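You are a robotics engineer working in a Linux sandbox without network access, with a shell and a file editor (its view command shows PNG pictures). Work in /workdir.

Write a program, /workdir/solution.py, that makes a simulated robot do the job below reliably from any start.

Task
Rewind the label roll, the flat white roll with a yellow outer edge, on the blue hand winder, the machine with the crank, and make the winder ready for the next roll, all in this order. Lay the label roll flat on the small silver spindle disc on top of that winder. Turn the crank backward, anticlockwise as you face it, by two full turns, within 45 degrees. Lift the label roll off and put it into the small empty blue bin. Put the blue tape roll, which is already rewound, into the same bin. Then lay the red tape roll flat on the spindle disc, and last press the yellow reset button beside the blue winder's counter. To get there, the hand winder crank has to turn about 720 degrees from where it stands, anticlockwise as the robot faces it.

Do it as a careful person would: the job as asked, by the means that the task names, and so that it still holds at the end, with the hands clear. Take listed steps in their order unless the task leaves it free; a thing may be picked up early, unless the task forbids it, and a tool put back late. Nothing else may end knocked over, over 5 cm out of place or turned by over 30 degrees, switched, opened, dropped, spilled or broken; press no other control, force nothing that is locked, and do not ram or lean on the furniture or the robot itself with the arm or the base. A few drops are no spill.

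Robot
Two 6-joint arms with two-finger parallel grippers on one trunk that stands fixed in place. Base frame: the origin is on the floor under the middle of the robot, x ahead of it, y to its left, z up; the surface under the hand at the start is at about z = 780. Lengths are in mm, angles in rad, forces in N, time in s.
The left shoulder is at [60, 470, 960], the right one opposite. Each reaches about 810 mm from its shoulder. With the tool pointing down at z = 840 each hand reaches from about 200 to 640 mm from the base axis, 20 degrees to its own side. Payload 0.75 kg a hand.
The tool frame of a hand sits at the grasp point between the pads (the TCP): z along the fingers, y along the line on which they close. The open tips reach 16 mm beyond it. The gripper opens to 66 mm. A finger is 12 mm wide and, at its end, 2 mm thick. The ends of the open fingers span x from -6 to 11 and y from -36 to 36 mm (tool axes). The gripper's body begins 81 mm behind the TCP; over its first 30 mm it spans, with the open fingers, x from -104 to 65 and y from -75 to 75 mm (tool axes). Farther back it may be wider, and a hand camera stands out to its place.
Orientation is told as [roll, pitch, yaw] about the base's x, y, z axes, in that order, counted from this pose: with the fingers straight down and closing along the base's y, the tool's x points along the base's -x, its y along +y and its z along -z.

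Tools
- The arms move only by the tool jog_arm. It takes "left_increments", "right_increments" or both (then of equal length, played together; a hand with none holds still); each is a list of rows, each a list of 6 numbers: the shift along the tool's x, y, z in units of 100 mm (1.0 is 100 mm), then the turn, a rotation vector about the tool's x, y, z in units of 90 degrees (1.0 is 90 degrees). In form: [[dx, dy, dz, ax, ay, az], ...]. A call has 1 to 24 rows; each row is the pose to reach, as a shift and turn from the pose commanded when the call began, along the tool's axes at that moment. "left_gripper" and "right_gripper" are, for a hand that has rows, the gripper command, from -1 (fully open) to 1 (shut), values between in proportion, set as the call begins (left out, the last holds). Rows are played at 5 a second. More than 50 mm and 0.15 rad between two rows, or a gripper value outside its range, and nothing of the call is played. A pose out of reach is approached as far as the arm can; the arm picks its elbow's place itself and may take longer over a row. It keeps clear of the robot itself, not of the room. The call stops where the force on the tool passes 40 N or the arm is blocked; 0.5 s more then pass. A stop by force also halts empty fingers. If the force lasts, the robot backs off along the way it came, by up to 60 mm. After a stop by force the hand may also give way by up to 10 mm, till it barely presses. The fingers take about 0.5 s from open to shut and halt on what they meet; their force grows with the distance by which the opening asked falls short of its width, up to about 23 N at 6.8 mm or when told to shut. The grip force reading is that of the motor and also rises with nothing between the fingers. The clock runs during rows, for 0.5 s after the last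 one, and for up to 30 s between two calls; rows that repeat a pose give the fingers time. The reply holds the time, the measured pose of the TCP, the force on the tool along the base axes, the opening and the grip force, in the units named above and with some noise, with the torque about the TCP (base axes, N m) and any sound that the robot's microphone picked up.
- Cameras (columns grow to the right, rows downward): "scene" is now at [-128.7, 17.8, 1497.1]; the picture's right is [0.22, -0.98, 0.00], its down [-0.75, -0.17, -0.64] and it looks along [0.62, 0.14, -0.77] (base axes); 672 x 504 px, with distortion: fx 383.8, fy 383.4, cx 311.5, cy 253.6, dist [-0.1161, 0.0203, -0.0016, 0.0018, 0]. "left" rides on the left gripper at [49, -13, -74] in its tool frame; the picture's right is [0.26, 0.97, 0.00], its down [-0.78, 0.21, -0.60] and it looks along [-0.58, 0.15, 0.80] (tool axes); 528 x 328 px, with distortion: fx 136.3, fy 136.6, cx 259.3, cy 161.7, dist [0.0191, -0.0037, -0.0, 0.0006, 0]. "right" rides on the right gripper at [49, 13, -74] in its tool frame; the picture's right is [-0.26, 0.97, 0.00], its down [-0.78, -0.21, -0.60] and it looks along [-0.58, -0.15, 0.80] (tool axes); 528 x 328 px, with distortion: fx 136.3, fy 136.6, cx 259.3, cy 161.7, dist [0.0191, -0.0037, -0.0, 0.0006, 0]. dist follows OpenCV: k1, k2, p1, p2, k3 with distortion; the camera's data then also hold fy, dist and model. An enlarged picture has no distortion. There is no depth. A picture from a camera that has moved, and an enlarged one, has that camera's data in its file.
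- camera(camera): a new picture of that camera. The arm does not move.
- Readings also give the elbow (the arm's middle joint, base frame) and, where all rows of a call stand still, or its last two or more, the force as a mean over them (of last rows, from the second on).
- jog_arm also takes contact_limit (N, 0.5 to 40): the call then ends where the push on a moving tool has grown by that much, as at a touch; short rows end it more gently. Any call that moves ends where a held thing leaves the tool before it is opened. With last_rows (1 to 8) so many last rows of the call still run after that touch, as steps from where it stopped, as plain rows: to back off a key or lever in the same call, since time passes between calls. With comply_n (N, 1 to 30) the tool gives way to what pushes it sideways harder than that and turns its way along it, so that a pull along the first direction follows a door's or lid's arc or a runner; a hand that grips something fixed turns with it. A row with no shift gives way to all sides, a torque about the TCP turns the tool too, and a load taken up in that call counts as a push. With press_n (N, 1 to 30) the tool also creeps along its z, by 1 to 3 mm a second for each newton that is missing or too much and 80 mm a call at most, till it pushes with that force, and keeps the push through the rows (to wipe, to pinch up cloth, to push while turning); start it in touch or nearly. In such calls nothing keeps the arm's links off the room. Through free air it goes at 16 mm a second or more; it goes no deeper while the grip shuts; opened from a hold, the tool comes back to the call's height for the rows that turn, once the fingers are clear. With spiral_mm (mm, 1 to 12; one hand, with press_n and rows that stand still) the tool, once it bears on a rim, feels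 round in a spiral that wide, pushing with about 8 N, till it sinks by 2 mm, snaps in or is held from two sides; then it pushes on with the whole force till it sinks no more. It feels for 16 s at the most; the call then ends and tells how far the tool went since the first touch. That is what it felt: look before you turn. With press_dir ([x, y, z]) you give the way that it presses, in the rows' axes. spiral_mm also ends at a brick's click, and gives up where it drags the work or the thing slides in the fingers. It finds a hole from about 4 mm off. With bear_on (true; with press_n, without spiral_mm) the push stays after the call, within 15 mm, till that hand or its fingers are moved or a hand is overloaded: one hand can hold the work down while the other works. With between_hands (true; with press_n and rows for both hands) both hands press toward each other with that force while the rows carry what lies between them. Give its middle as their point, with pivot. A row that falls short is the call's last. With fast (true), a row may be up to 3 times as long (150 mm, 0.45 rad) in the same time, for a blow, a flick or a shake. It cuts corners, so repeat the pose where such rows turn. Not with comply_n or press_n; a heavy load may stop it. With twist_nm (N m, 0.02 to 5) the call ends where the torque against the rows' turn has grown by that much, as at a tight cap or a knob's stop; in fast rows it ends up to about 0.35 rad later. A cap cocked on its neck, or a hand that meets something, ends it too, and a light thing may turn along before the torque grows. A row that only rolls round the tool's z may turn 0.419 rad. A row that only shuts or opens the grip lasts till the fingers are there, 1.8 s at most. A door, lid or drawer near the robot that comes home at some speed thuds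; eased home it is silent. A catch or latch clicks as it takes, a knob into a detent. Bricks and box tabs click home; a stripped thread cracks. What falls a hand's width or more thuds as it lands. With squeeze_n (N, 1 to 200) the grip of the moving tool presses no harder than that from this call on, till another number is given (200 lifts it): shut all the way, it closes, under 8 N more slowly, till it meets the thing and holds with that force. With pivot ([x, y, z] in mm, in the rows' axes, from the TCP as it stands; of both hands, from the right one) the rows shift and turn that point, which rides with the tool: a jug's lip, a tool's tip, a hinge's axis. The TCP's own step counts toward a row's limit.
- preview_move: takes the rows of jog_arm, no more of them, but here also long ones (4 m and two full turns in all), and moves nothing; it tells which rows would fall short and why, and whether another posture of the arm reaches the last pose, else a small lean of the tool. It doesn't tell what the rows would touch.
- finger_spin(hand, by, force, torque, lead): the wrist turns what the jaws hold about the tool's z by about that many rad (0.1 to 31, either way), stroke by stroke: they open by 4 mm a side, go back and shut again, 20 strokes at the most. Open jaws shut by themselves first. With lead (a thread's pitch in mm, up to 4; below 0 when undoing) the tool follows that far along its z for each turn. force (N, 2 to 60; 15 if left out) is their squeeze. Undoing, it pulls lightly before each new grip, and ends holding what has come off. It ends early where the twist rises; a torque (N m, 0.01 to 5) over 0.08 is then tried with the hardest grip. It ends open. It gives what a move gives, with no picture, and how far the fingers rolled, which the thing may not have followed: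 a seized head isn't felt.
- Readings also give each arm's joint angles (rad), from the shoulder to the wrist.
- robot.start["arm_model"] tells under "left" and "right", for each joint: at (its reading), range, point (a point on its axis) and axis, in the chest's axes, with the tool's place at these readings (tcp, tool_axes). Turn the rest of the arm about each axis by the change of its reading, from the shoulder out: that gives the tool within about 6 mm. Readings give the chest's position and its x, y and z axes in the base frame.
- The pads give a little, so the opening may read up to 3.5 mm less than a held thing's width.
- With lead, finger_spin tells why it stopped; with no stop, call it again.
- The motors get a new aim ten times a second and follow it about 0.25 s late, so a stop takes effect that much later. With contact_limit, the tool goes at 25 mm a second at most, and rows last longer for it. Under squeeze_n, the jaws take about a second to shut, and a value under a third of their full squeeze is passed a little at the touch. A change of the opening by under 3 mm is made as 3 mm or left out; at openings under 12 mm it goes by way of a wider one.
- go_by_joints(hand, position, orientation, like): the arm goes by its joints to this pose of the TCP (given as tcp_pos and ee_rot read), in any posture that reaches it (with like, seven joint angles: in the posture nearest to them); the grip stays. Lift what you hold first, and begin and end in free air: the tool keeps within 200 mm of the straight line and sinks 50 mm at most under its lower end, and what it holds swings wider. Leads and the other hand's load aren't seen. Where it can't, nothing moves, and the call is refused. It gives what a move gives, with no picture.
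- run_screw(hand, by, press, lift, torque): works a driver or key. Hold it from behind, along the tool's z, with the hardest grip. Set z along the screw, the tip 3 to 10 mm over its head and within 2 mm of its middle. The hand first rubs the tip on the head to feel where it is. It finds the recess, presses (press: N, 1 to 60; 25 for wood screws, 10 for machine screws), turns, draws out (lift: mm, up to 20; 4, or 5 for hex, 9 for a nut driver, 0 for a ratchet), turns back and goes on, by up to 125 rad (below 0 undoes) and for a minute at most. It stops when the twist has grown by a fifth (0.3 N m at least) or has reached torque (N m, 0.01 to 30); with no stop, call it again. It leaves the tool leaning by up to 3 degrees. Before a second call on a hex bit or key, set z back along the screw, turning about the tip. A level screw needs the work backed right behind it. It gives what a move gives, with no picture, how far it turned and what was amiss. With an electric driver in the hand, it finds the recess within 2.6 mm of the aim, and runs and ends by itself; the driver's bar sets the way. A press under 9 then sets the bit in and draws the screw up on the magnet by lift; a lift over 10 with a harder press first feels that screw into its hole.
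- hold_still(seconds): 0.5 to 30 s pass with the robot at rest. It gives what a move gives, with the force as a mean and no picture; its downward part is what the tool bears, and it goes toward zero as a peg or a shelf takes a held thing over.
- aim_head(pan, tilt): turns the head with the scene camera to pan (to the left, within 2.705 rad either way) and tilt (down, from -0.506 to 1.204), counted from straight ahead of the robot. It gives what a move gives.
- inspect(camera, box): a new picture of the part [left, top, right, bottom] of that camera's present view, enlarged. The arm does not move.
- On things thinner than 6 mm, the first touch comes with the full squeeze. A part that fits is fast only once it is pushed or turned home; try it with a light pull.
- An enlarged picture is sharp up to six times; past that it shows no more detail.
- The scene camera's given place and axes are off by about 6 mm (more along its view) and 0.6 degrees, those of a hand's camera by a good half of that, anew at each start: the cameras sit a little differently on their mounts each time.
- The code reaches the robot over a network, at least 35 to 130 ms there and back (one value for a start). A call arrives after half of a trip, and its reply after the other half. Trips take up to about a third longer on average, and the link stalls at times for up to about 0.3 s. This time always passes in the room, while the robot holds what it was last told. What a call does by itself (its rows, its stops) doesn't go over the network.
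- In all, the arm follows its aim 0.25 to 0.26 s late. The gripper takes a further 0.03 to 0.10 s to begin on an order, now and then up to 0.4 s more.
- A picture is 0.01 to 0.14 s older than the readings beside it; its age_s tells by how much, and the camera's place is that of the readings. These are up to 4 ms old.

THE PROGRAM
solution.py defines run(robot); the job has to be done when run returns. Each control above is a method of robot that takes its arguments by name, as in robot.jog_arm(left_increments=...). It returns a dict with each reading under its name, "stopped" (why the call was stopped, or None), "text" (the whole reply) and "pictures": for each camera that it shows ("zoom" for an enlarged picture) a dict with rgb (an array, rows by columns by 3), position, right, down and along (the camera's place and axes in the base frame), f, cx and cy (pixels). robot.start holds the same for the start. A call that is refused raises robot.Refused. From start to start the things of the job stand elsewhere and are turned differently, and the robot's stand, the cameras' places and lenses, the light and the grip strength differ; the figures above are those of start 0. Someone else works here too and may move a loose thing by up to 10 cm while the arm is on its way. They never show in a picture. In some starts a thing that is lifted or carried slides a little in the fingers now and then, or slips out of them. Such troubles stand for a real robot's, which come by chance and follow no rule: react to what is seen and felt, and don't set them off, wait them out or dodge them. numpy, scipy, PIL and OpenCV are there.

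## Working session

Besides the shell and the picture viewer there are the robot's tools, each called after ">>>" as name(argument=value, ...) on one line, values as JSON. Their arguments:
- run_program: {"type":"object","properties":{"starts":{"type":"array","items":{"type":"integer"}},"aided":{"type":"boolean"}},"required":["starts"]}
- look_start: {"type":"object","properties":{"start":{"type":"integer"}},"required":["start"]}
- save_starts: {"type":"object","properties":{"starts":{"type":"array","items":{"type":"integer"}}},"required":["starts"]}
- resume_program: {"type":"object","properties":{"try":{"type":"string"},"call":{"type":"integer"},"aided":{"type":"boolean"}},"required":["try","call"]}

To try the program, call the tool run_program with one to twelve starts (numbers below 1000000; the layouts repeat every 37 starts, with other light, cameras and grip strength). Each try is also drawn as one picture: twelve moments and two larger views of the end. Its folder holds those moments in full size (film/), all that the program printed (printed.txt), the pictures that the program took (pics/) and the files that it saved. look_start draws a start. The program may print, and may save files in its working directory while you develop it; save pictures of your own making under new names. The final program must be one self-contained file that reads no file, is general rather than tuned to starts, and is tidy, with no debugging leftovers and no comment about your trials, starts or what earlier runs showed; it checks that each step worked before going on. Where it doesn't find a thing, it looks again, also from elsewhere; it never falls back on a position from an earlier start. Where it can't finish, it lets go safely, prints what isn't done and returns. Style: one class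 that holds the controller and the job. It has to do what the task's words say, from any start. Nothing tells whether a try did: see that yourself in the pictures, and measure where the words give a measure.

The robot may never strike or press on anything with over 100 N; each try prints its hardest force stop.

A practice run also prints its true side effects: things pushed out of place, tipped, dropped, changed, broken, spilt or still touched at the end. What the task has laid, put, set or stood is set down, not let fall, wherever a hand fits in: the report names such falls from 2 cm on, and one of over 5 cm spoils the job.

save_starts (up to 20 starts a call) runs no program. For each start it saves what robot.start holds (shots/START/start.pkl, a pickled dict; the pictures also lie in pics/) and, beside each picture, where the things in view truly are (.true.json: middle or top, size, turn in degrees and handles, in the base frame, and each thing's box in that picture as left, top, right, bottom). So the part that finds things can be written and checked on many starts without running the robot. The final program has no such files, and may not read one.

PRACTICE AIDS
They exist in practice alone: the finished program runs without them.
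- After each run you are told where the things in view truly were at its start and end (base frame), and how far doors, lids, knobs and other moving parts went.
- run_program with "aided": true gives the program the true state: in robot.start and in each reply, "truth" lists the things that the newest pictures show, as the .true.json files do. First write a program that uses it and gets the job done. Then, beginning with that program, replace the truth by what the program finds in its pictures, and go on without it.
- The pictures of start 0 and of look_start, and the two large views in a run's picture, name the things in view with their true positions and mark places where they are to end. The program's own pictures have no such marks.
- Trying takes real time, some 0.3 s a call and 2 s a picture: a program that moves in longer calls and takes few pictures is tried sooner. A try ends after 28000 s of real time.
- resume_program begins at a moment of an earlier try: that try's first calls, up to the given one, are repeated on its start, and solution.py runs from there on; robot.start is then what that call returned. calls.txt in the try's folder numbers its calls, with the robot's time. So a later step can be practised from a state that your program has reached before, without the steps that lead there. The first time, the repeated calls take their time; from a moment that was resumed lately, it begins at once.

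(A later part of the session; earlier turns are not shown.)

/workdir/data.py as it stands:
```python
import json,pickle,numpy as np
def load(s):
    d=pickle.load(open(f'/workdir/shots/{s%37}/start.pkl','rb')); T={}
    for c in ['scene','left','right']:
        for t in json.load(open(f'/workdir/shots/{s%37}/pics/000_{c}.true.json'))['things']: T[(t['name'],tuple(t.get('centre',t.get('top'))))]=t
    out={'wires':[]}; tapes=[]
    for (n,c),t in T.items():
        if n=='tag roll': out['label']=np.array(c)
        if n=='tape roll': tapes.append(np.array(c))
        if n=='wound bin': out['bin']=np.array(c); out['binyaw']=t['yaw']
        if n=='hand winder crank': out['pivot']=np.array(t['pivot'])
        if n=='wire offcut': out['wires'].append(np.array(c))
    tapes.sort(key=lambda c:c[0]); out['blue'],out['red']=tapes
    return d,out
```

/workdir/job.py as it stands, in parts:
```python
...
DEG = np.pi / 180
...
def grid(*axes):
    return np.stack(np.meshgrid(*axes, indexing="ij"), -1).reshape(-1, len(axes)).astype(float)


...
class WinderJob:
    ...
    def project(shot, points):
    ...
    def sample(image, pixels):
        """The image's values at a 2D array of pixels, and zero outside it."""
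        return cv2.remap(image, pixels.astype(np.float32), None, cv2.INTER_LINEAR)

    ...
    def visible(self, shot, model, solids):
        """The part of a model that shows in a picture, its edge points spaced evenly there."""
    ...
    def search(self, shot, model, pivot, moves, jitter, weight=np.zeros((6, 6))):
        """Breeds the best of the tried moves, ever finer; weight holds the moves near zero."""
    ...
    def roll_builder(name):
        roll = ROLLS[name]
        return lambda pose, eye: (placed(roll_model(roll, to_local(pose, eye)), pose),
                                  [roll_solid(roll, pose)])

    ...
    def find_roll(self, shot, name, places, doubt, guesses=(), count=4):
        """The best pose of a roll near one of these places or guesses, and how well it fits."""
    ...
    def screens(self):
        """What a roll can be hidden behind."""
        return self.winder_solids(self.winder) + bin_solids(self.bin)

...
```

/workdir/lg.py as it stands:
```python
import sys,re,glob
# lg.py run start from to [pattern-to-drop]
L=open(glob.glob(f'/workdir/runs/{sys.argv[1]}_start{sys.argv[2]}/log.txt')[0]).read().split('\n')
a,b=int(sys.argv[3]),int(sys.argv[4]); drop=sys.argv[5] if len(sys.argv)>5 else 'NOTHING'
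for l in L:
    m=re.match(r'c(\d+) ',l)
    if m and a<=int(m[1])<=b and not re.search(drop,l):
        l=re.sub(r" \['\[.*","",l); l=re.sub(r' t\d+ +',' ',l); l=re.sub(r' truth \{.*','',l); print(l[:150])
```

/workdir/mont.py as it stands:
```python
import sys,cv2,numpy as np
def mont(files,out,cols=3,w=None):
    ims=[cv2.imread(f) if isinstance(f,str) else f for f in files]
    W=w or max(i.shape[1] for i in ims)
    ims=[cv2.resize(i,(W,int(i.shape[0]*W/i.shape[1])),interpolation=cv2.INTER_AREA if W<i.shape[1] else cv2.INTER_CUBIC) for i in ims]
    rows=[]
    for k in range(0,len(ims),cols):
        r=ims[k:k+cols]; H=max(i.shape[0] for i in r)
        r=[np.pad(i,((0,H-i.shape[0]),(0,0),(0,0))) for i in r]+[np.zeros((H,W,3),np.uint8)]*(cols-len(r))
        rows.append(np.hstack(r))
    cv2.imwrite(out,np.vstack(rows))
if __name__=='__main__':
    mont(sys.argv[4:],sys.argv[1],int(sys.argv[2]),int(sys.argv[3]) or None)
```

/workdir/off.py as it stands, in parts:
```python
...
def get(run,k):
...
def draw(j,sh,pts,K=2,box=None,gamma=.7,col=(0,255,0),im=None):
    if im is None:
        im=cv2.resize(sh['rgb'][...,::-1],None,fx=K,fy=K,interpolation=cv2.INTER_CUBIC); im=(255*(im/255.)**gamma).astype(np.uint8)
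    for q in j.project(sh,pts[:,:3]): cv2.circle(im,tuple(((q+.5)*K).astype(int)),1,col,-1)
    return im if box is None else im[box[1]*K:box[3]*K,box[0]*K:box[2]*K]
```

View /workdir/v/m.png

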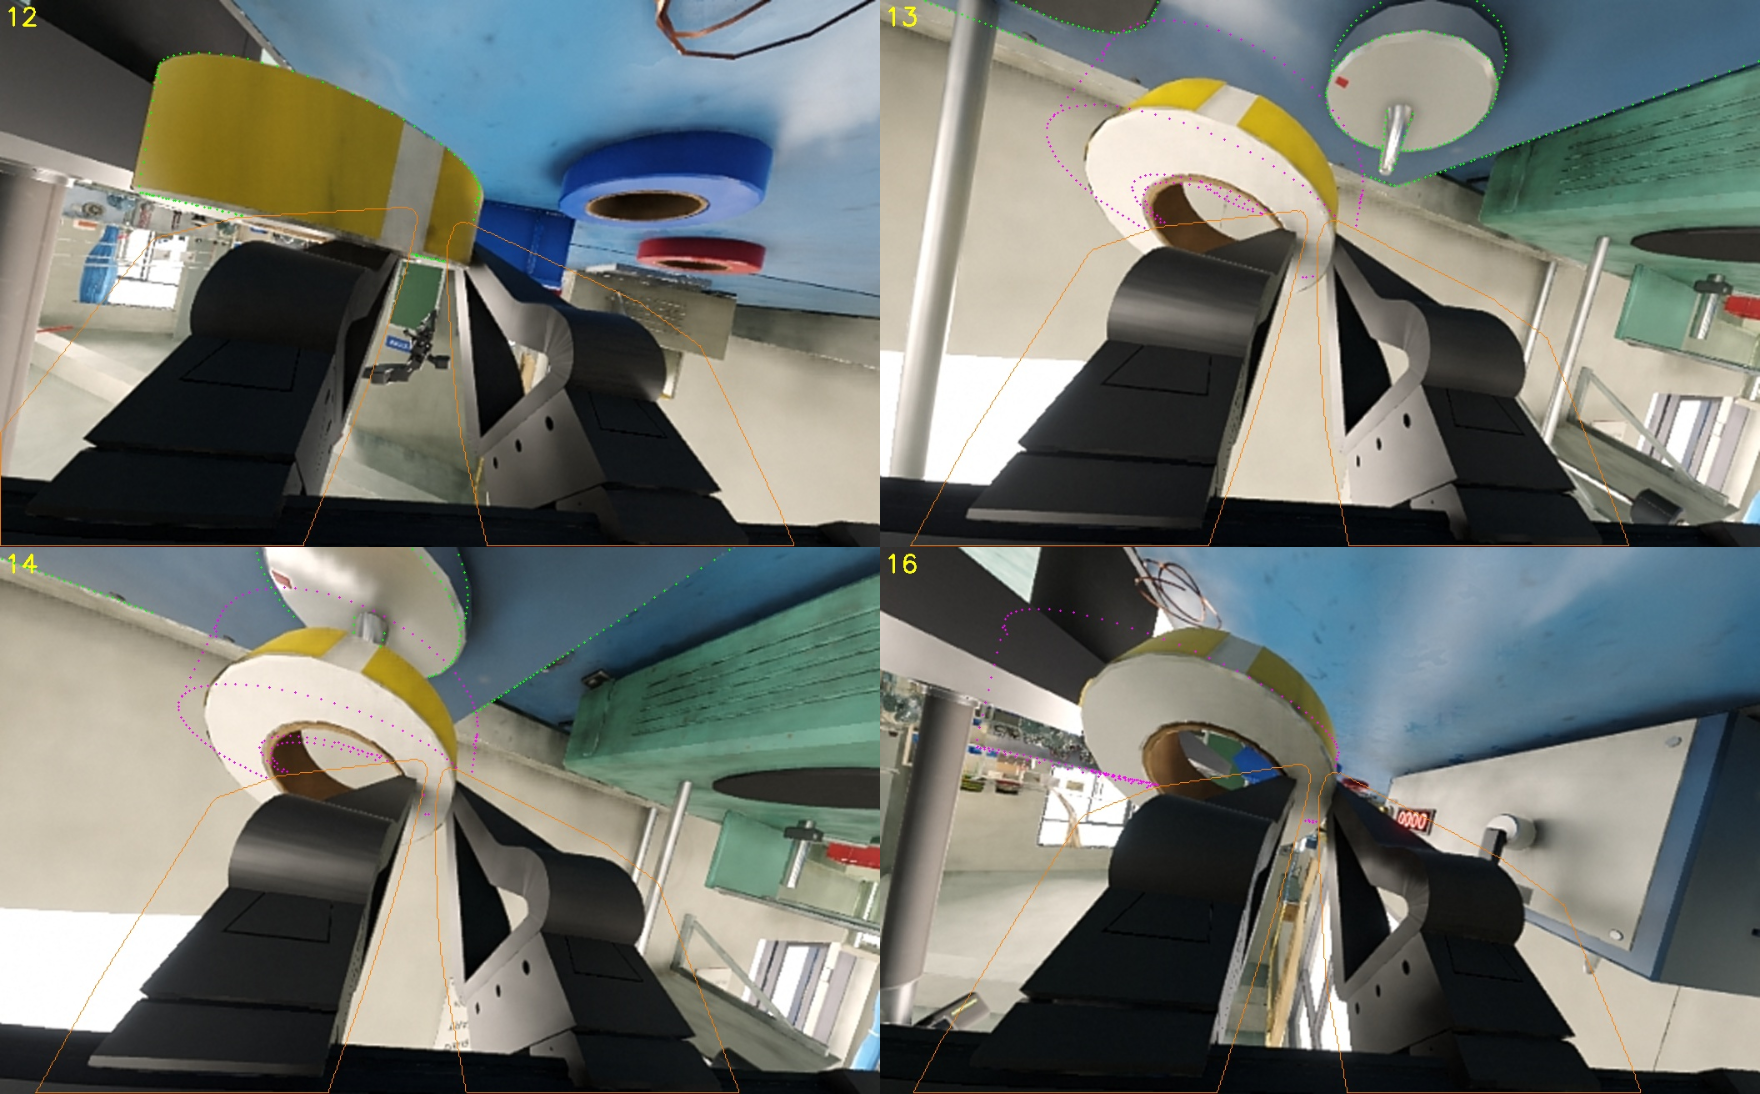

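```bash
cd /workdir && python3 - <<'E'
import re,glob
for d in sorted(glob.glob('runs/01[0-7]_start*')):
    try: L=open(d+'/log.txt').read().split('\n')
    except: continue
    out=[];gap0=None
    for l in L:
        m=re.search(r'gap [lr] 0 -> ([\d.]+)',l)
        if m: gap0=float(m[1]); n=0
        m=re.search(r'load #(\d+) \[(\S+) (\S+)\] d \[(.*?)\] \[(.*?)\] grip \[(.*?)\] gap (\S+)',l)
        if m:
            dd=[float(x) for x in m[4].split()]; rr=[float(x) for x in m[5].split()]; g=float(m[7])
            if (float(m[2])<0.45 or max(map(abs,dd))>5 or max(map(abs,rr[:2]))>8 or abs(g-gap0)>2.5) and n<2:
                n+=1; out.append(f'   #{m[1]} sc {m[2]} d {m[4]} r {m[5]} gap {gap0}->{g}')
    if out: print(d); print('\n'.join(out[:6]))
E
cat runs/017_start53/printed.txt | head -5; ls runs | sed 's/_start.*//' | uniq -c
```

```text
runs/011_start14
   #37 sc 0.78 d -6.5 2.0 3.4 r -3.6 -2.2 0.1 gap 12.3->12.3
runs/011_start3
   #42 sc 0.80 d 4.1 1.5 2.8 r 3.0 -16.4 -0.0 gap 14.7->12.2
   #43 sc 0.75 d -0.6 0.1 -0.3 r 0.2 0.3 -0.0 gap 14.7->12.1
runs/011_start9
   #30 sc 0.67 d 6.1 1.3 -4.0 r -3.7 -7.5 0.1 gap 19.4->17.3
   #31 sc 0.85 d 1.1 -0.5 2.0 r 2.3 -7.2 -0.5 gap 19.4->16.6
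runs/012_start16
   #30 sc 0.75 d 8.1 2.8 -3.1 r 0.9 -13.6 -0.1 gap 18.9->15.4
   #31 sc 0.82 d -0.9 -1.1 1.3 r -0.9 -0.6 -0.0 gap 18.9->15.4
   #39 sc 0.75 d -1.8 5.8 -2.3 r 1.7 1.0 0.1 gap 11.5->11.5
runs/012_start24
   #11 sc 0.74 d 12.7 -1.4 -1.4 r 0.6 -18.0 -0.0 gap 21.6->16.2
   #12 sc 0.81 d 3.6 -0.6 -0.2 r -0.3 -0.7 0.0 gap 21.6->16.2
   #34 sc 0.75 d 6.7 0.0 -1.1 r -0.6 -0.0 -0.0 gap 19.1->19.1
   #45 sc 0.77 d 7.3 0.8 -0.9 r 0.3 -12.0 0.2 gap 15.1->12.6
   #56 sc 0.87 d 11.1 0.8 -2.0 r 0.9 1.2 0.0 gap 15.1->15.1
runs/012_start26
   #34 sc 0.75 d 8.1 -0.1 1.9 r -0.5 -19.6 0.1 gap 19.7->13.9
   #36 sc 0.83 d -0.6 -2.1 1.2 r -1.9 -4.3 -0.0 gap 19.7->13.6
runs/012_start29
   #118 sc 0.84 d 3.7 -0.4 1.7 r 2.9 -13.1 0.2 gap 24.4->14.0
runs/012_start30
   #11 sc 0.71 d 7.1 0.3 -0.0 r -1.3 -1.6 0.0 gap 20.2->20.2
   #30 sc 0.77 d 5.8 -2.9 3.0 r -2.3 -2.0 -0.0 gap 14.6->14.6
   #41 sc 0.80 d 7.8 -3.6 -1.0 r -1.5 2.0 -0.0 gap 12.2->12.1
   #52 sc 0.85 d -0.8 -5.6 -0.6 r -0.2 0.4 -0.0 gap 13.7->13.7
   #57 sc 0.73 d 9.2 -1.6 -0.3 r -0.6 1.7 0.0 gap 13.3->13.3
   #71 sc 0.87 d 9.3 3.3 0.2 r 0.2 0.7 -0.0 gap 13.0->12.8
runs/012_start34
   #13 sc 0.72 d -6.1 -2.7 4.2 r -2.4 -0.6 -0.0 gap 13.9->13.6
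runs/012_start36
   #11 sc 0.77 d 3.1 -0.2 1.4 r -0.7 -10.0 0.6 gap 17.2->14.6
   #12 sc 0.78 d 2.1 -0.7 -0.2 r 0.8 -0.5 -0.1 gap 17.2->14.6
runs/012_start9
   #36 sc 0.66 d 4.9 1.0 -4.2 r -4.5 -9.3 0.2 gap 20.4->17.8
   #37 sc 0.79 d 3.1 -0.1 0.7 r 0.3 -3.2 0.0 gap 20.4->16.4
runs/013_start10
   #35 sc 0.47 d 3.1 -2.3 -1.4 r -11.1 12.4 -0.3 gap 16.2->16.4
   #46 sc 0.80 d 6.8 0.8 -1.1 r -0.1 0.8 0.0 gap 12.4->12.4
runs/013_start13
   #36 sc 0.84 d 3.0 1.6 -5.4 r 1.2 -5.0 -0.0 gap 15.1->15.1
runs/013_start15
   #32 sc 0.77 d 6.7 -0.6 -0.3 r -3.0 -13.3 0.1 gap 16.8->14.5
   #38 sc 0.75 d 5.1 0.8 -1.7 r -2.6 -3.9 -0.2 gap 14.5->12.6
runs/013_start17
   #12 sc 0.76 d 1.3 -2.1 -1.7 r 2.2 -8.9 0.1 gap 18.5->16.5
   #13 sc 0.80 d 5.5 1.2 0.3 r -0.8 -4.5 0.0 gap 18.5->15.4
runs/013_start18
   #13 sc 0.78 d 9.1 0.3 -0.2 r 2.5 -12.1 -0.0 gap 16.8->14.6
   #32 sc 0.78 d -8.1 0.6 -0.5 r -0.1 -0.6 -0.0 gap 16.2->14.0
runs/013_start19
   #12 sc 0.75 d -6.2 -3.0 5.3 r -3.6 -0.5 -0.0 gap 14.4->14.4
runs/013_start8
   #13 sc 0.77 d 5.2 -1.7 -1.1 r 0.2 -1.8 -0.0 gap 17.7->17.2
runs/014_start22
   #12 sc 0.82 d 1.4 -5.5 -1.6 r -0.3 1.4 -0.0 gap 17.9->17.4
runs/014_start28
   #39 sc 0.43 d 9.8 -2.1 -0.3 r 1.8 -16.5 0.2 gap 20.1->14.3
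   #40 sc 0.77 d 2.4 1.3 -1.5 r -0.6 -6.7 0.0 gap 20.1->14.3
   #56 sc 0.77 d 7.0 2.4 -0.8 r 0.4 -3.7 0.1 gap 14.5->14.1
runs/014_start32
   #45 sc 0.86 d 7.4 -2.7 0.9 r 0.0 -0.1 -0.0 gap 14.0->14.0
runs/014_start35
   #34 sc 0.76 d -5.1 2.5 3.9 r 1.2 -0.6 0.0 gap 14.0->14.0
   #51 sc 0.77 d 9.0 -1.2 1.3 r 0.5 -16.7 0.3 gap 17.1->12.3
   #52 sc 0.80 d 1.4 -2.0 -0.7 r -2.8 -2.2 0.0 gap 17.1->12.3
runs/014_start47
   #14 sc 0.83 d -5.2 0.5 -0.5 r -0.4 0.7 -0.0 gap 15.3->14.1
runs/014_start55
   #56 sc 0.87 d 1.0 5.3 3.3 r -0.1 -2.2 -0.0 gap 14.0->13.9
runs/015_start53
   #12 sc 0.77 d 7.1 -0.2 -3.6 r 6.4 -11.9 0.2 gap 22.2->18.9
   #13 sc 0.78 d -1.4 0.1 -0.6 r 0.5 -1.9 -0.0 gap 22.2->18.9
runs/015_start60
   #39 sc 0.77 d 3.5 -0.6 -2.5 r 4.4 -11.5 0.2 gap 20.3->18.0
   #41 sc 0.74 d 0.8 -0.2 1.1 r -0.3 -2.5 0.0 gap 20.3->17.1
runs/015_start73
   #44 sc 0.84 d -6.6 -0.7 0.6 r -1.3 0.5 0.0 gap 13.5->13.5
   #50 sc 0.77 d 5.1 -1.0 -0.2 r -0.1 -1.1 0.0 gap 14.0->13.9
runs/016_start12
   #12 sc 0.82 d 8.1 -0.2 -0.5 r 1.0 -14.7 -0.1 gap 17.4->13.9
runs/016_start13
   #20 sc 0.79 d -4.9 -1.1 6.3 r -2.1 -1.0 -0.0 gap 13.9->13.9
runs/017_start22
   #59 sc 0.78 d 5.1 1.2 -1.3 r 1.3 1.4 0.1 gap 12.9->12.9
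runs/017_start46
   #12 sc 0.75 d -2.1 5.7 0.9 r 2.2 1.4 0.1 gap 17.2->17.2
   #33 sc 0.85 d 1.9 1.3 -5.7 r -0.0 5.0 -0.0 gap 16.3->15.8
runs/017_start53
   #13 sc 0.15 d -0.0 -0.0 0.0 r 0.0 0.0 0.0 gap 23.1->14.1
   #14 sc 0.00 d -0.0 -0.0 0.0 r 0.0 0.0 0.0 gap 23.1->13.8
runs/017_start54
   #12 sc 0.80 d 5.5 -2.9 -0.4 r 0.4 -7.2 -0.1 gap 17.4->15.6
   #55 sc 0.74 d 2.5 -0.1 -1.9 r 0.7 -10.8 -0.0 gap 16.2->13.5
   #56 sc 0.76 d -0.7 0.1 -0.2 r 1.3 -1.0 -0.0 gap 16.2->13.5
runs/017_start72
   #12 sc 0.78 d 0.6 -0.9 -1.3 r 0.8 -7.6 -0.4 gap 19.0->16.4
   #13 sc 0.80 d 4.6 1.4 -0.3 r 0.6 -1.4 -0.1 gap 19.0->16.3
runs/017_start92
   #32 sc 0.79 d 6.1 -0.4 -3.0 r 3.5 -13.6 0.1 gap 19.9->16.4
   #33 sc 0.78 d -0.6 1.3 -0.1 r -1.1 -0.3 0.0 gap 19.9->16.4
A step went wrong: the left hand does not get where it should
A step went wrong: the left hand does not get where it should
A step went wrong: the left hand does not get where it should
A step went wrong: the left hand does not get where it should
A step went wrong: the left hand does not get where it should
      1 002
      1 004
      1 005
      1 006
      1 007
      1 008
      3 009
      1 010
      4 011
     12 012
     12 013
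     12 014
     12 015
      8 016
     12 017
```

```bash
cd /workdir && grep -n "red tape roll disc" runs/017_start65/log.txt | head -3; python3 lg.py 017 65 330 470 'find_bin|find_roll #[0-9]+ (label|blue)' | cut -c1-200 | head -110
```

```text
332:c278 t408  bring red tape roll disc
347:c286 t425  bring red tape roll disc
358:c289 t430  bring red tape roll disc
c331 travel r [704 -46 861] err [-10.6 -5.3 -1.3] tilt 55 q [0.55 1.22 0.47 0.23 0.52 -0.32] r600 trim [-1 23 -40 -6 19 8]
c332 find_roll #67 red tape roll [723 -68 788][1 -0 -0] 0.87
c332 corr r [-0.4 -0.3 0.3] [0.1 0.0 0.0] shift [-2.6 -1.5 4.2] tw [-0.7 0.2 2.6]
c332 pick #67 EXC Retry('the right arm is too short for this way')
c332 bring #67 EXC Retry('the right arm is too short for this way')
c332 withdraw 
c332 bring red tape roll disc
c333 REPLY jog_arm [] stopped in row 3 (right hand): the force on the tool passed its limit at 40 N (t
c334 REPLY jog_arm [] stopped in row 3 (right hand): the force on the tool passed its limit at 40 N (t
c335 REPLY jog_arm [] stopped in row 3 (right hand): the force on the tool passed its limit at 40 N (t
c335 bring #67 EXC Retry('stopped in row 3 (right hand): the force on the tool passed its limit at 40 N (the readings are from after the stop); the co
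c335 withdraw 
c335 bring red tape roll disc
c336 travel r [320 -500 1000] err [-1.4 1.3 6.7] tilt 15 q [-0.11 -0.50 2.27 0.00 1.07 -0.05] r309 trim [4 18 -5 -9 7 7]
c338 find_roll #68 red tape roll [723 -68 789][1 -0 40] 0.89
c338 destinations #68 disc[692 342]0+3/45517 bench[361 108]14+0/1 bench[549 -6]13+3/2 bench[410 77]13+0/8 bench[548 -56]18+9/0 bench[599 -7]23+12/5 be
c338 pick red tape roll
c339 gap r 36 -> 36.0
c341 travel r [704 -46 861] err [-11.2 -5.6 -5.7] tilt 55 q [0.55 1.22 0.47 0.24 0.51 -0.33] r600 trim [-1 21 -40 -10 23 11]
c342 find_roll #69 red tape roll [723 -68 789][1 -0 -0] 0.88
c342 corr r [0.1 -0.1 -0.0] [0.3 0.1 0.0] shift [-2.5 -1.6 4.2] tw [-0.9 0.1 2.9]
c342 pick #69 EXC Retry('the right arm is too short for this way')
c342 bring #69 EXC Retry('the right arm is too short for this way')
c342 withdraw 
c342 bring red tape roll disc
c343 REPLY jog_arm [] stopped in row 3 (right hand): the force on the tool passed its limit at 40 N (t
c344 REPLY jog_arm [] stopped in row 3 (right hand): the force on the tool passed its limit at 40 N (t
c345 REPLY jog_arm [] stopped in row 3 (right hand): the force on the tool passed its limit at 40 N (t
c345 bring #69 EXC Retry('stopped in row 3 (right hand): the force on the tool passed its limit at 40 N (the readings are from after the stop); the co
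c345 let_go 
c345 withdraw 
c346 gap l 66 -> 66.0
c347 gap r 66 -> 66.0
c349 travel r [320 -500 1000] err [0.9 -0.1 4.0] tilt 15 q [-0.10 -0.48 2.26 -0.01 1.07 -0.04] r310 trim [5 9 -2 -7 8 4]
c350 end cpu 169.148874616
```

```bash
cd /workdir && cat off.py; sed -n 1,60p plan.py; python3 - <<'E'
import json,glob,numpy as np,pickle
rng=np.random.default_rng(0); tot=[]
for s in range(37):
    f=glob.glob(f'shots/{s}/pics/*scene.true.json')+glob.glob(f'shots/{s}/*scene.true.json')
    T=json.load(open(f[0])); T=T if isinstance(T,list) else T['things']
    row=[]
    for t in T:
        if t['name'] in('label roll','blue tape roll','red tape roll'):
            p=np.array(t.get('middle') or t.get('top'))[:2]
            d=lambda p:np.minimum(np.linalg.norm(p-[60,470],axis=-1),np.linalg.norm(p-[60,-470],axis=-1))
            a=rng.uniform(0,6.3,4000); r=rng.uniform(50,100,4000); q=p+np.c_[r*np.cos(a),r*np.sin(a)]
            row.append(f"{t['name'][:4]} {d(p):.0f} {np.mean(d(q)>755):.2f}"); tot.append((np.mean(d(q)>755),np.mean(d(q)>790)))
    if s<37: print(s,row)
print(np.mean(tot,0))
E
```

```text
import pickle,glob,cv2,numpy as np
import job
from job import *
from mont import mont
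np.set_printoptions(precision=2,suppress=True,linewidth=200)
class Rb:
    Refused=RuntimeError
def get(run,k):
    d=glob.glob(f'/workdir/runs/{run}*')[0] if not run.startswith('/') else run
    raw,st,truth=pickle.load(open(f'{d}/raw/{k:03d}.pkl','rb'))
    j=WinderJob.__new__(WinderJob); j.setbacks=0; j.__dict__.update(st); j.random=np.random.default_rng(0); j.robot=Rb(); j.mount.setdefault('scene',ORIGIN); j.trim={h:np.zeros(6) for h in HANDS}
    sh=dict(raw); sh['rgb']=cv2.imdecode(raw['png'],1); sh['mask']=np.ones(sh['rgb'].shape[:2],np.float32)
    j.overview=getattr(j,'overview',sh); white=getattr(j,'white',np.ones(3))
    if sh['cam'] in HANDS:
        for fg in finger_points(j.gap(sh['cam'])): j.blank(sh,to_base(j.pose(sh['cam']),fg))
        white=np.median(sh['rgb'][sh['mask']==0],0)+10
    j.add_maps(sh,white)
    j.picture=lambda *a,**k:dict(sh); j.zoom=lambda *a:dict(sh)
    return j,sh,truth
def draw(j,sh,pts,K=2,box=None,gamma=.7,col=(0,255,0),im=None):
    if im is None:
        im=cv2.resize(sh['rgb'][...,::-1],None,fx=K,fy=K,interpolation=cv2.INTER_CUBIC); im=(255*(im/255.)**gamma).astype(np.uint8)
    for q in j.project(sh,pts[:,:3]): cv2.circle(im,tuple(((q+.5)*K).astype(int)),1,col,-1)
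    return im if box is None else im[box[1]*K:box[3]*K,box[0]*K:box[2]*K]
"""offline planner simulation on the true layouts"""
import sys,time
from off import *
from data import load
def make(s):
    d,T=load(s)
    class R: start=d; Refused=RuntimeError
    d['left_opening']=d['right_opening']=16.; j=WinderJob(R); j.overview={'frame':Pose(np.array([-128.,18,1497]),None)}
    j.winder=Pose(np.r_[T['pivot'][:2],780.],np.eye(3)); j.bin=Pose(np.r_[T['bin'][:2],780.],about(Z,(T['binyaw']-90)*DEG))
    for n,k in(('label roll','label'),('blue tape roll','blue'),('red tape roll','red')): j.rolls[n]=Pose(np.r_[T[k][:2],780+ROLLS[n].height/2],np.eye(3))
    j.litter=[tube(np.r_[w[:2],780.],np.r_[w[:2],789.],26) for w in T['wires']]
    return j
def sim(s):
    j=make(s); o=f'{s:2d}'; worst=0
    for name,goal in(('label roll','disc'),('label roll','bin'),('blue tape roll','bin'),('red tape roll','disc')):
        roll=ROLLS[name]; o+=' |'
        for leg in range(4):
            opts=j.destinations(name,goal)
            onward=np.min([a+c for _,_,a,c in opts],0); pc=j.grip_costs(name,j.rolls[name]); tot=pc+onward; k=tot.argmin()
            hand,tilt,side=GRIPS[k]; grip=wall_grip(roll,tilt,side); del j.rolls[name]; j.load=Load(hand,name,grip)
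            kind,place,frame=j.plan_put(opts); tool=compose(frame,grip); P=Pose(place,np.eye(3))
            c=j.costs(hand,Pose(tool.p[None],tool.R[None]),hand_points(open_gap(roll)-6),j.solids(work=P),50*Z)[0]
            o+=f' {hand[0]}{lean_of(tool)/DEG:.0f}:{pc[k]:.0f}>{c:.0f}'
            if kind=='bin':
                room=clearance(to_base(tool,hand_points(open_gap(roll)-6)),bin_solids(j.bin,22)).min(); q=to_local(j.bin,place)
                o+=f' ({q[0]:.0f},{q[1]:.0f},{q[2]:.0f}) rm{room:.0f}'
                w=j.way_into_bin(hand,tool)@j.bin.R; o+=f' e{w[0]:.0f},{w[1]:.0f}'
                if 'blue' in name: o+=f' ov{87.2-np.linalg.norm((place-j.rolls["label roll"].p)[:2]):.0f}'
            worst=max(worst,c,pc[k]); j.load=None; j.rolls[name]=P
            if kind==goal: break
    return o+(f'  WORST {worst:.0f}' if worst>15 else '')
if __name__=='__main__':
    from multiprocessing import Pool
    t=time.time()
    with Pool(2) as p:
        for l in p.imap(sim,[int(a) for a in sys.argv[1:]] or range(37)): print(l,flush=True)
    print(time.time()-t)
0 []
1 []
2 []
3 []
4 []
5 []
6 []
7 []
8 []
9 []
10 []
11 []
12 []
13 []
14 []
15 []
16 []
17 []
18 []
19 []
20 []
21 []
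22 []
23 []
24 []
25 []
26 []
27 []
28 []
29 []
30 []
31 []
32 []
33 []
34 []
35 []
36 []
nan
numpy/_core/fromnumeric.py:3860: RuntimeWarning: Mean of empty slice.
  return _methods._mean(a, axis=axis, dtype=dtype,
numpy/_core/_methods.py:144: RuntimeWarning: invalid value encountered in scalar divide
  ret = ret.dtype.type(ret / rcount)
```

```bash
cd /workdir && python3 - <<'E'
import numpy as np
from data import load
rng=np.random.default_rng(0); tot=[]
d=lambda p:np.minimum(np.linalg.norm(p-[60,470],axis=-1),np.linalg.norm(p-[60,-470],axis=-1))
for s in range(37):
    _,T=load(s); row=[]
    for k in('label','blue','red'):
        p=np.array(T[k][:2]); a=rng.uniform(0,6.3,4000); r=rng.uniform(50,100,4000); q=p+np.c_[r*np.cos(a),r*np.sin(a)]
        tot.append((np.mean(d(q)>745),np.mean(d(q)>790)))
        if d(p)>660: row.append(f"{k} {p.round()} {d(p):.0f} {tot[-1][0]:.2f}")
    if row: print(s,row)
print(np.mean(tot,0))
E
grep -h "has been moved" runs/01[2-7]*/printed.txt | sort | uniq -c; grep -l "has been moved" runs/01[2-7]*/printed.txt | wc -l; python3 lg.py 017 65 240 275 'find_bin|find_roll #[0-9]+ (label|blue)' | cut -c1-170 | head -50
```

```text
1 ['red [620. -99.] 672 0.09']
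3 ['red [ 646. -106.] 690 0.22']
4 ['red [624. -53.] 701 0.25']
6 ['red [ 643. -109.] 686 0.20']
8 ['blue [556. -18.] 671 0.01']
9 ['red [ 681. -194.] 680 0.15']
10 ['red [ 630. -102.] 678 0.14']
12 ['blue [548. -18.] 665 0.00']
13 ['blue [564. -37.] 664 0.02']
14 ['red [583. -65.] 661 0.04']
15 ['red [635. -79.] 695 0.27']
16 ['red [625. -69.] 693 0.21']
17 ['red [ 662. -107.] 703 0.32']
19 ['red [ 614. -108.] 662 0.05']
20 ['red [649. -79.] 707 0.33']
21 ['red [590. -72.] 663 0.04']
23 ['blue [552.  10.] 674 0.01', 'red [661. -99.] 706 0.33']
24 ['red [ 663. -122.] 696 0.27']
26 ['red [634. -83.] 692 0.23']
27 ['blue [549.  -5.] 675 0.01', 'red [ 652. -145.] 675 0.11']
28 ['blue [543.  17.] 662 0.00', 'red [ 659. -108.] 700 0.30']
29 ['red [ 673. -115.] 708 0.36']
30 ['blue [533.   7.] 662 0.00']
32 ['blue [542.  17.] 661 0.00']
34 ['red [630. -95.] 682 0.16']
35 ['red [ 670. -179.] 676 0.12']
36 ['red [609. -83.] 672 0.09']
[0.03988288 0.00201126]
      1     raise Retry(f"the {name} has been moved")
      3 A step went wrong: the label roll has been moved
      8 A step went wrong: the red tape roll has been moved
      1 job.Retry: the label roll has been moved
6
c240 corr l [-0.9 0.3 0.6] [0.1 0.2 0.0] shift [-7.3 -2.9 1.0] tw [-3.1 0.0 0.6]
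c241 move l [550 51 831] err [-0.8 -0.0 -1.3] 0.4d n 1 F [12 -13 -5]
c242 move l [550 51 804] err [-0.2 -0.2 -0.2] 0.1d n 1 F [2 -2 4]
c243 gap l 0 -> 14.4
c244 move l [550 51 854] err [-0.5 0.7 -5.1] 0.4d n 1 F [-2 2 -10]
c244 put 
c245 load #43 [0.85 0.81] d [3.5 -2.3 0.3] [-0.5 2.6 -0.0] grip [-4.2 31.8 13.8] gap 14.4
c245 vantage #43 [-30 30 0]
c246 travel l [353 -87 897] err [-1.2 0.9 1.8] tilt 36 q [-0.99 0.69 1.19 -0.42 0.74 0.66] r533 trim [1 -3 -7 -1 3 0]
c247 load #44 [0.73 0.87] d [0.2 -0.6 0.4] [0.6 -3.6 0.1] grip [-3.5 32.6 13.4] gap 14.4
c247 corr l [-1.5 4.2 -3.9] [2.2 2.9 -1.4] shift [-8.8 1.3 -2.9] tw [-0.3 2.7 0.2]
c247 sight_well #44 [0.28 0.34 0.28 0.76 0.71 0.76 0.76]
c248 move l [384 -117 897] err [-1.2 -0.3 -0.0] 0.4d n 1 F [-17 26 -3]
c249 move l [384 -117 886] err [0.7 -0.6 0.5] 0.3d n 1 F [4 -5 5]
c250 load #45 [0.63 0.87] d [-0.6 -0.8 -0.2] [-0.3 -0.1 -0.0] grip [-3.0 33.3 13.7] gap 14.4
c250 corr l [-0.4 -0.1 -0.2] [-0.1 0.1 0.0] shift [-9.2 1.2 -3.1] tw [-0.1 2.6 0.1]
c250 still_there #45 [0.57]
c252 move l [385 -118 886] err [-0.3 -0.7 -0.1] 0.1d n 2 F [11 -18 -2]
c253 move l [385 -118 880] err [-0.1 0.2 -1.2] 0.3d n 1 F [4 -7 6]
c254 move l [385 -118 874] err [0.9 -0.8 -0.5] 0.2d n 1 F [-18 26 -1]
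c255 move l [385 -118 868] err [0.4 -0.1 -0.4] 0.3d n 1 F [4 -6 5]
c256 move l [385 -118 862] err [0.7 -0.8 -0.2] 0.2d n 1 F [6 -6 5]
c257 move l [385 -118 856] err [0.1 -1.1 -0.4] 0.3d n 1 F [4 -5 4]
c258 move l [385 -118 850] err [0.3 -0.4 -1.0] 0.4d n 1 F [3 -5 5]
c259 push #45 got 37.0 of 36
c260 move l [369 -114 850] err [0.6 -0.0 -6.1] 0.4d n 1 F [18 -25 -5]
c261 move l [369 -114 846] err [0.7 -0.4 -1.7] 0.2d n 1 F [14 -22 -4]
c262 move l [369 -114 842] err [0.9 -0.1 0.2] 0.1d n 1 F [15 -23 -3]
c263 move l [369 -114 838] err [-0.1 -1.0 0.4] 0.3d n 1 F [4 -4 4]
c264 move l [369 -114 834] err [-0.8 0.5 -3.3] 0.5d n 1 F [-4 6 3]
c265 move l [369 -114 830] err [-0.8 -0.4 1.0] 0.3d n 1 F [-11 14 3]
c266 move l [369 -114 826] err [0.9 0.6 -0.7] 0.3d n 1 F [1 -0 5]
c267 move l [369 -114 822] err [0.1 -0.7 0.0] 0.1d n 1 F [4 -6 4]
c268 move l [369 -114 818] err [-0.0 -0.6 -0.4] 0.2d n 1 F [2 -3 4]
c269 move l [369 -114 814] err [-0.2 -0.8 0.7] 0.2d n 1 F [5 -8 5]
c270 move l [369 -114 810] err [0.2 -1.2 4.4] 0.4d n 1 F [-3 4 7]
c271 move l [369 -114 806] err [1.0 -2.3 7.7] 0.8d n 1 F [1 -0 8]
c272 push #45 got 36.3 of 70
c273 gap l 28 -> 28.2
c274 move l [371 -117 833] err [-0.1 0.1 -3.0] 0.3d n 1 F [-0 -0 -8]
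c275 move l [371 -117 865] err [0.2 0.0 -3.2] 0.1d n 1 F [-0 0 -8]
c275 bring blue tape roll bin
```

```bash
cd /workdir && cat > t30.py <<'E'
from off import *
j,sh,T=get('017_start52',10)
name='label roll'; known=j.rolls[name]
steps=np.arange(-110,111,5); places=known.p+grid(steps,steps,(-12,0,12))
seen,m=j.find_roll(sh,name,places,np.array([5,5,5,3*DEG,3*DEG,0]),[known],2); print(seen.p,m)
model,so=j.roll_builder(name)(seen,sh['frame'].p); model=j.visible(sh,model,so+j.screens())
for k in np.unique(model.probes[:,3]).astype(int):
    px=j.project(sh,model.probes[model.probes[:,3]==k,:3]); print(k,len(px),j.sample(sh['colours'][k],px[None]).round(2), j.sample(sh['rgb'],px[None])[0][::3])
print('white',np.median(sh['rgb'][sh['mask']==0],0))
im=draw(j,sh,model.probes,gamma=1,col=(0,0,255)); cv2.imwrite('v/m.png',im)
E
python3 t30.py
```

```text
[311.67 149.32 789.76] 0.0
3 4 [[-0. -0. -0. -0.]] [[171 187 194]
 [204 216 224]]
4 15 [[1. 1. 1. 1. 1. 1. 1. 1. 1. 1. 1. 1. 1. 1. 1.]] [[ 50  45  36]
 [ 43  38  29]
 [134 119  95]
 [120 107  82]
 [ 95  83  63]]
5 11 [[0.38 0.68 0.54 0.39 0.44 0.47 0.53 0.51 0.44 0.38 0.38]] [[255 255 255]
 [252 253 253]
 [215 222 224]
 [255 255 255]]
white [42. 53. 62.]
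```

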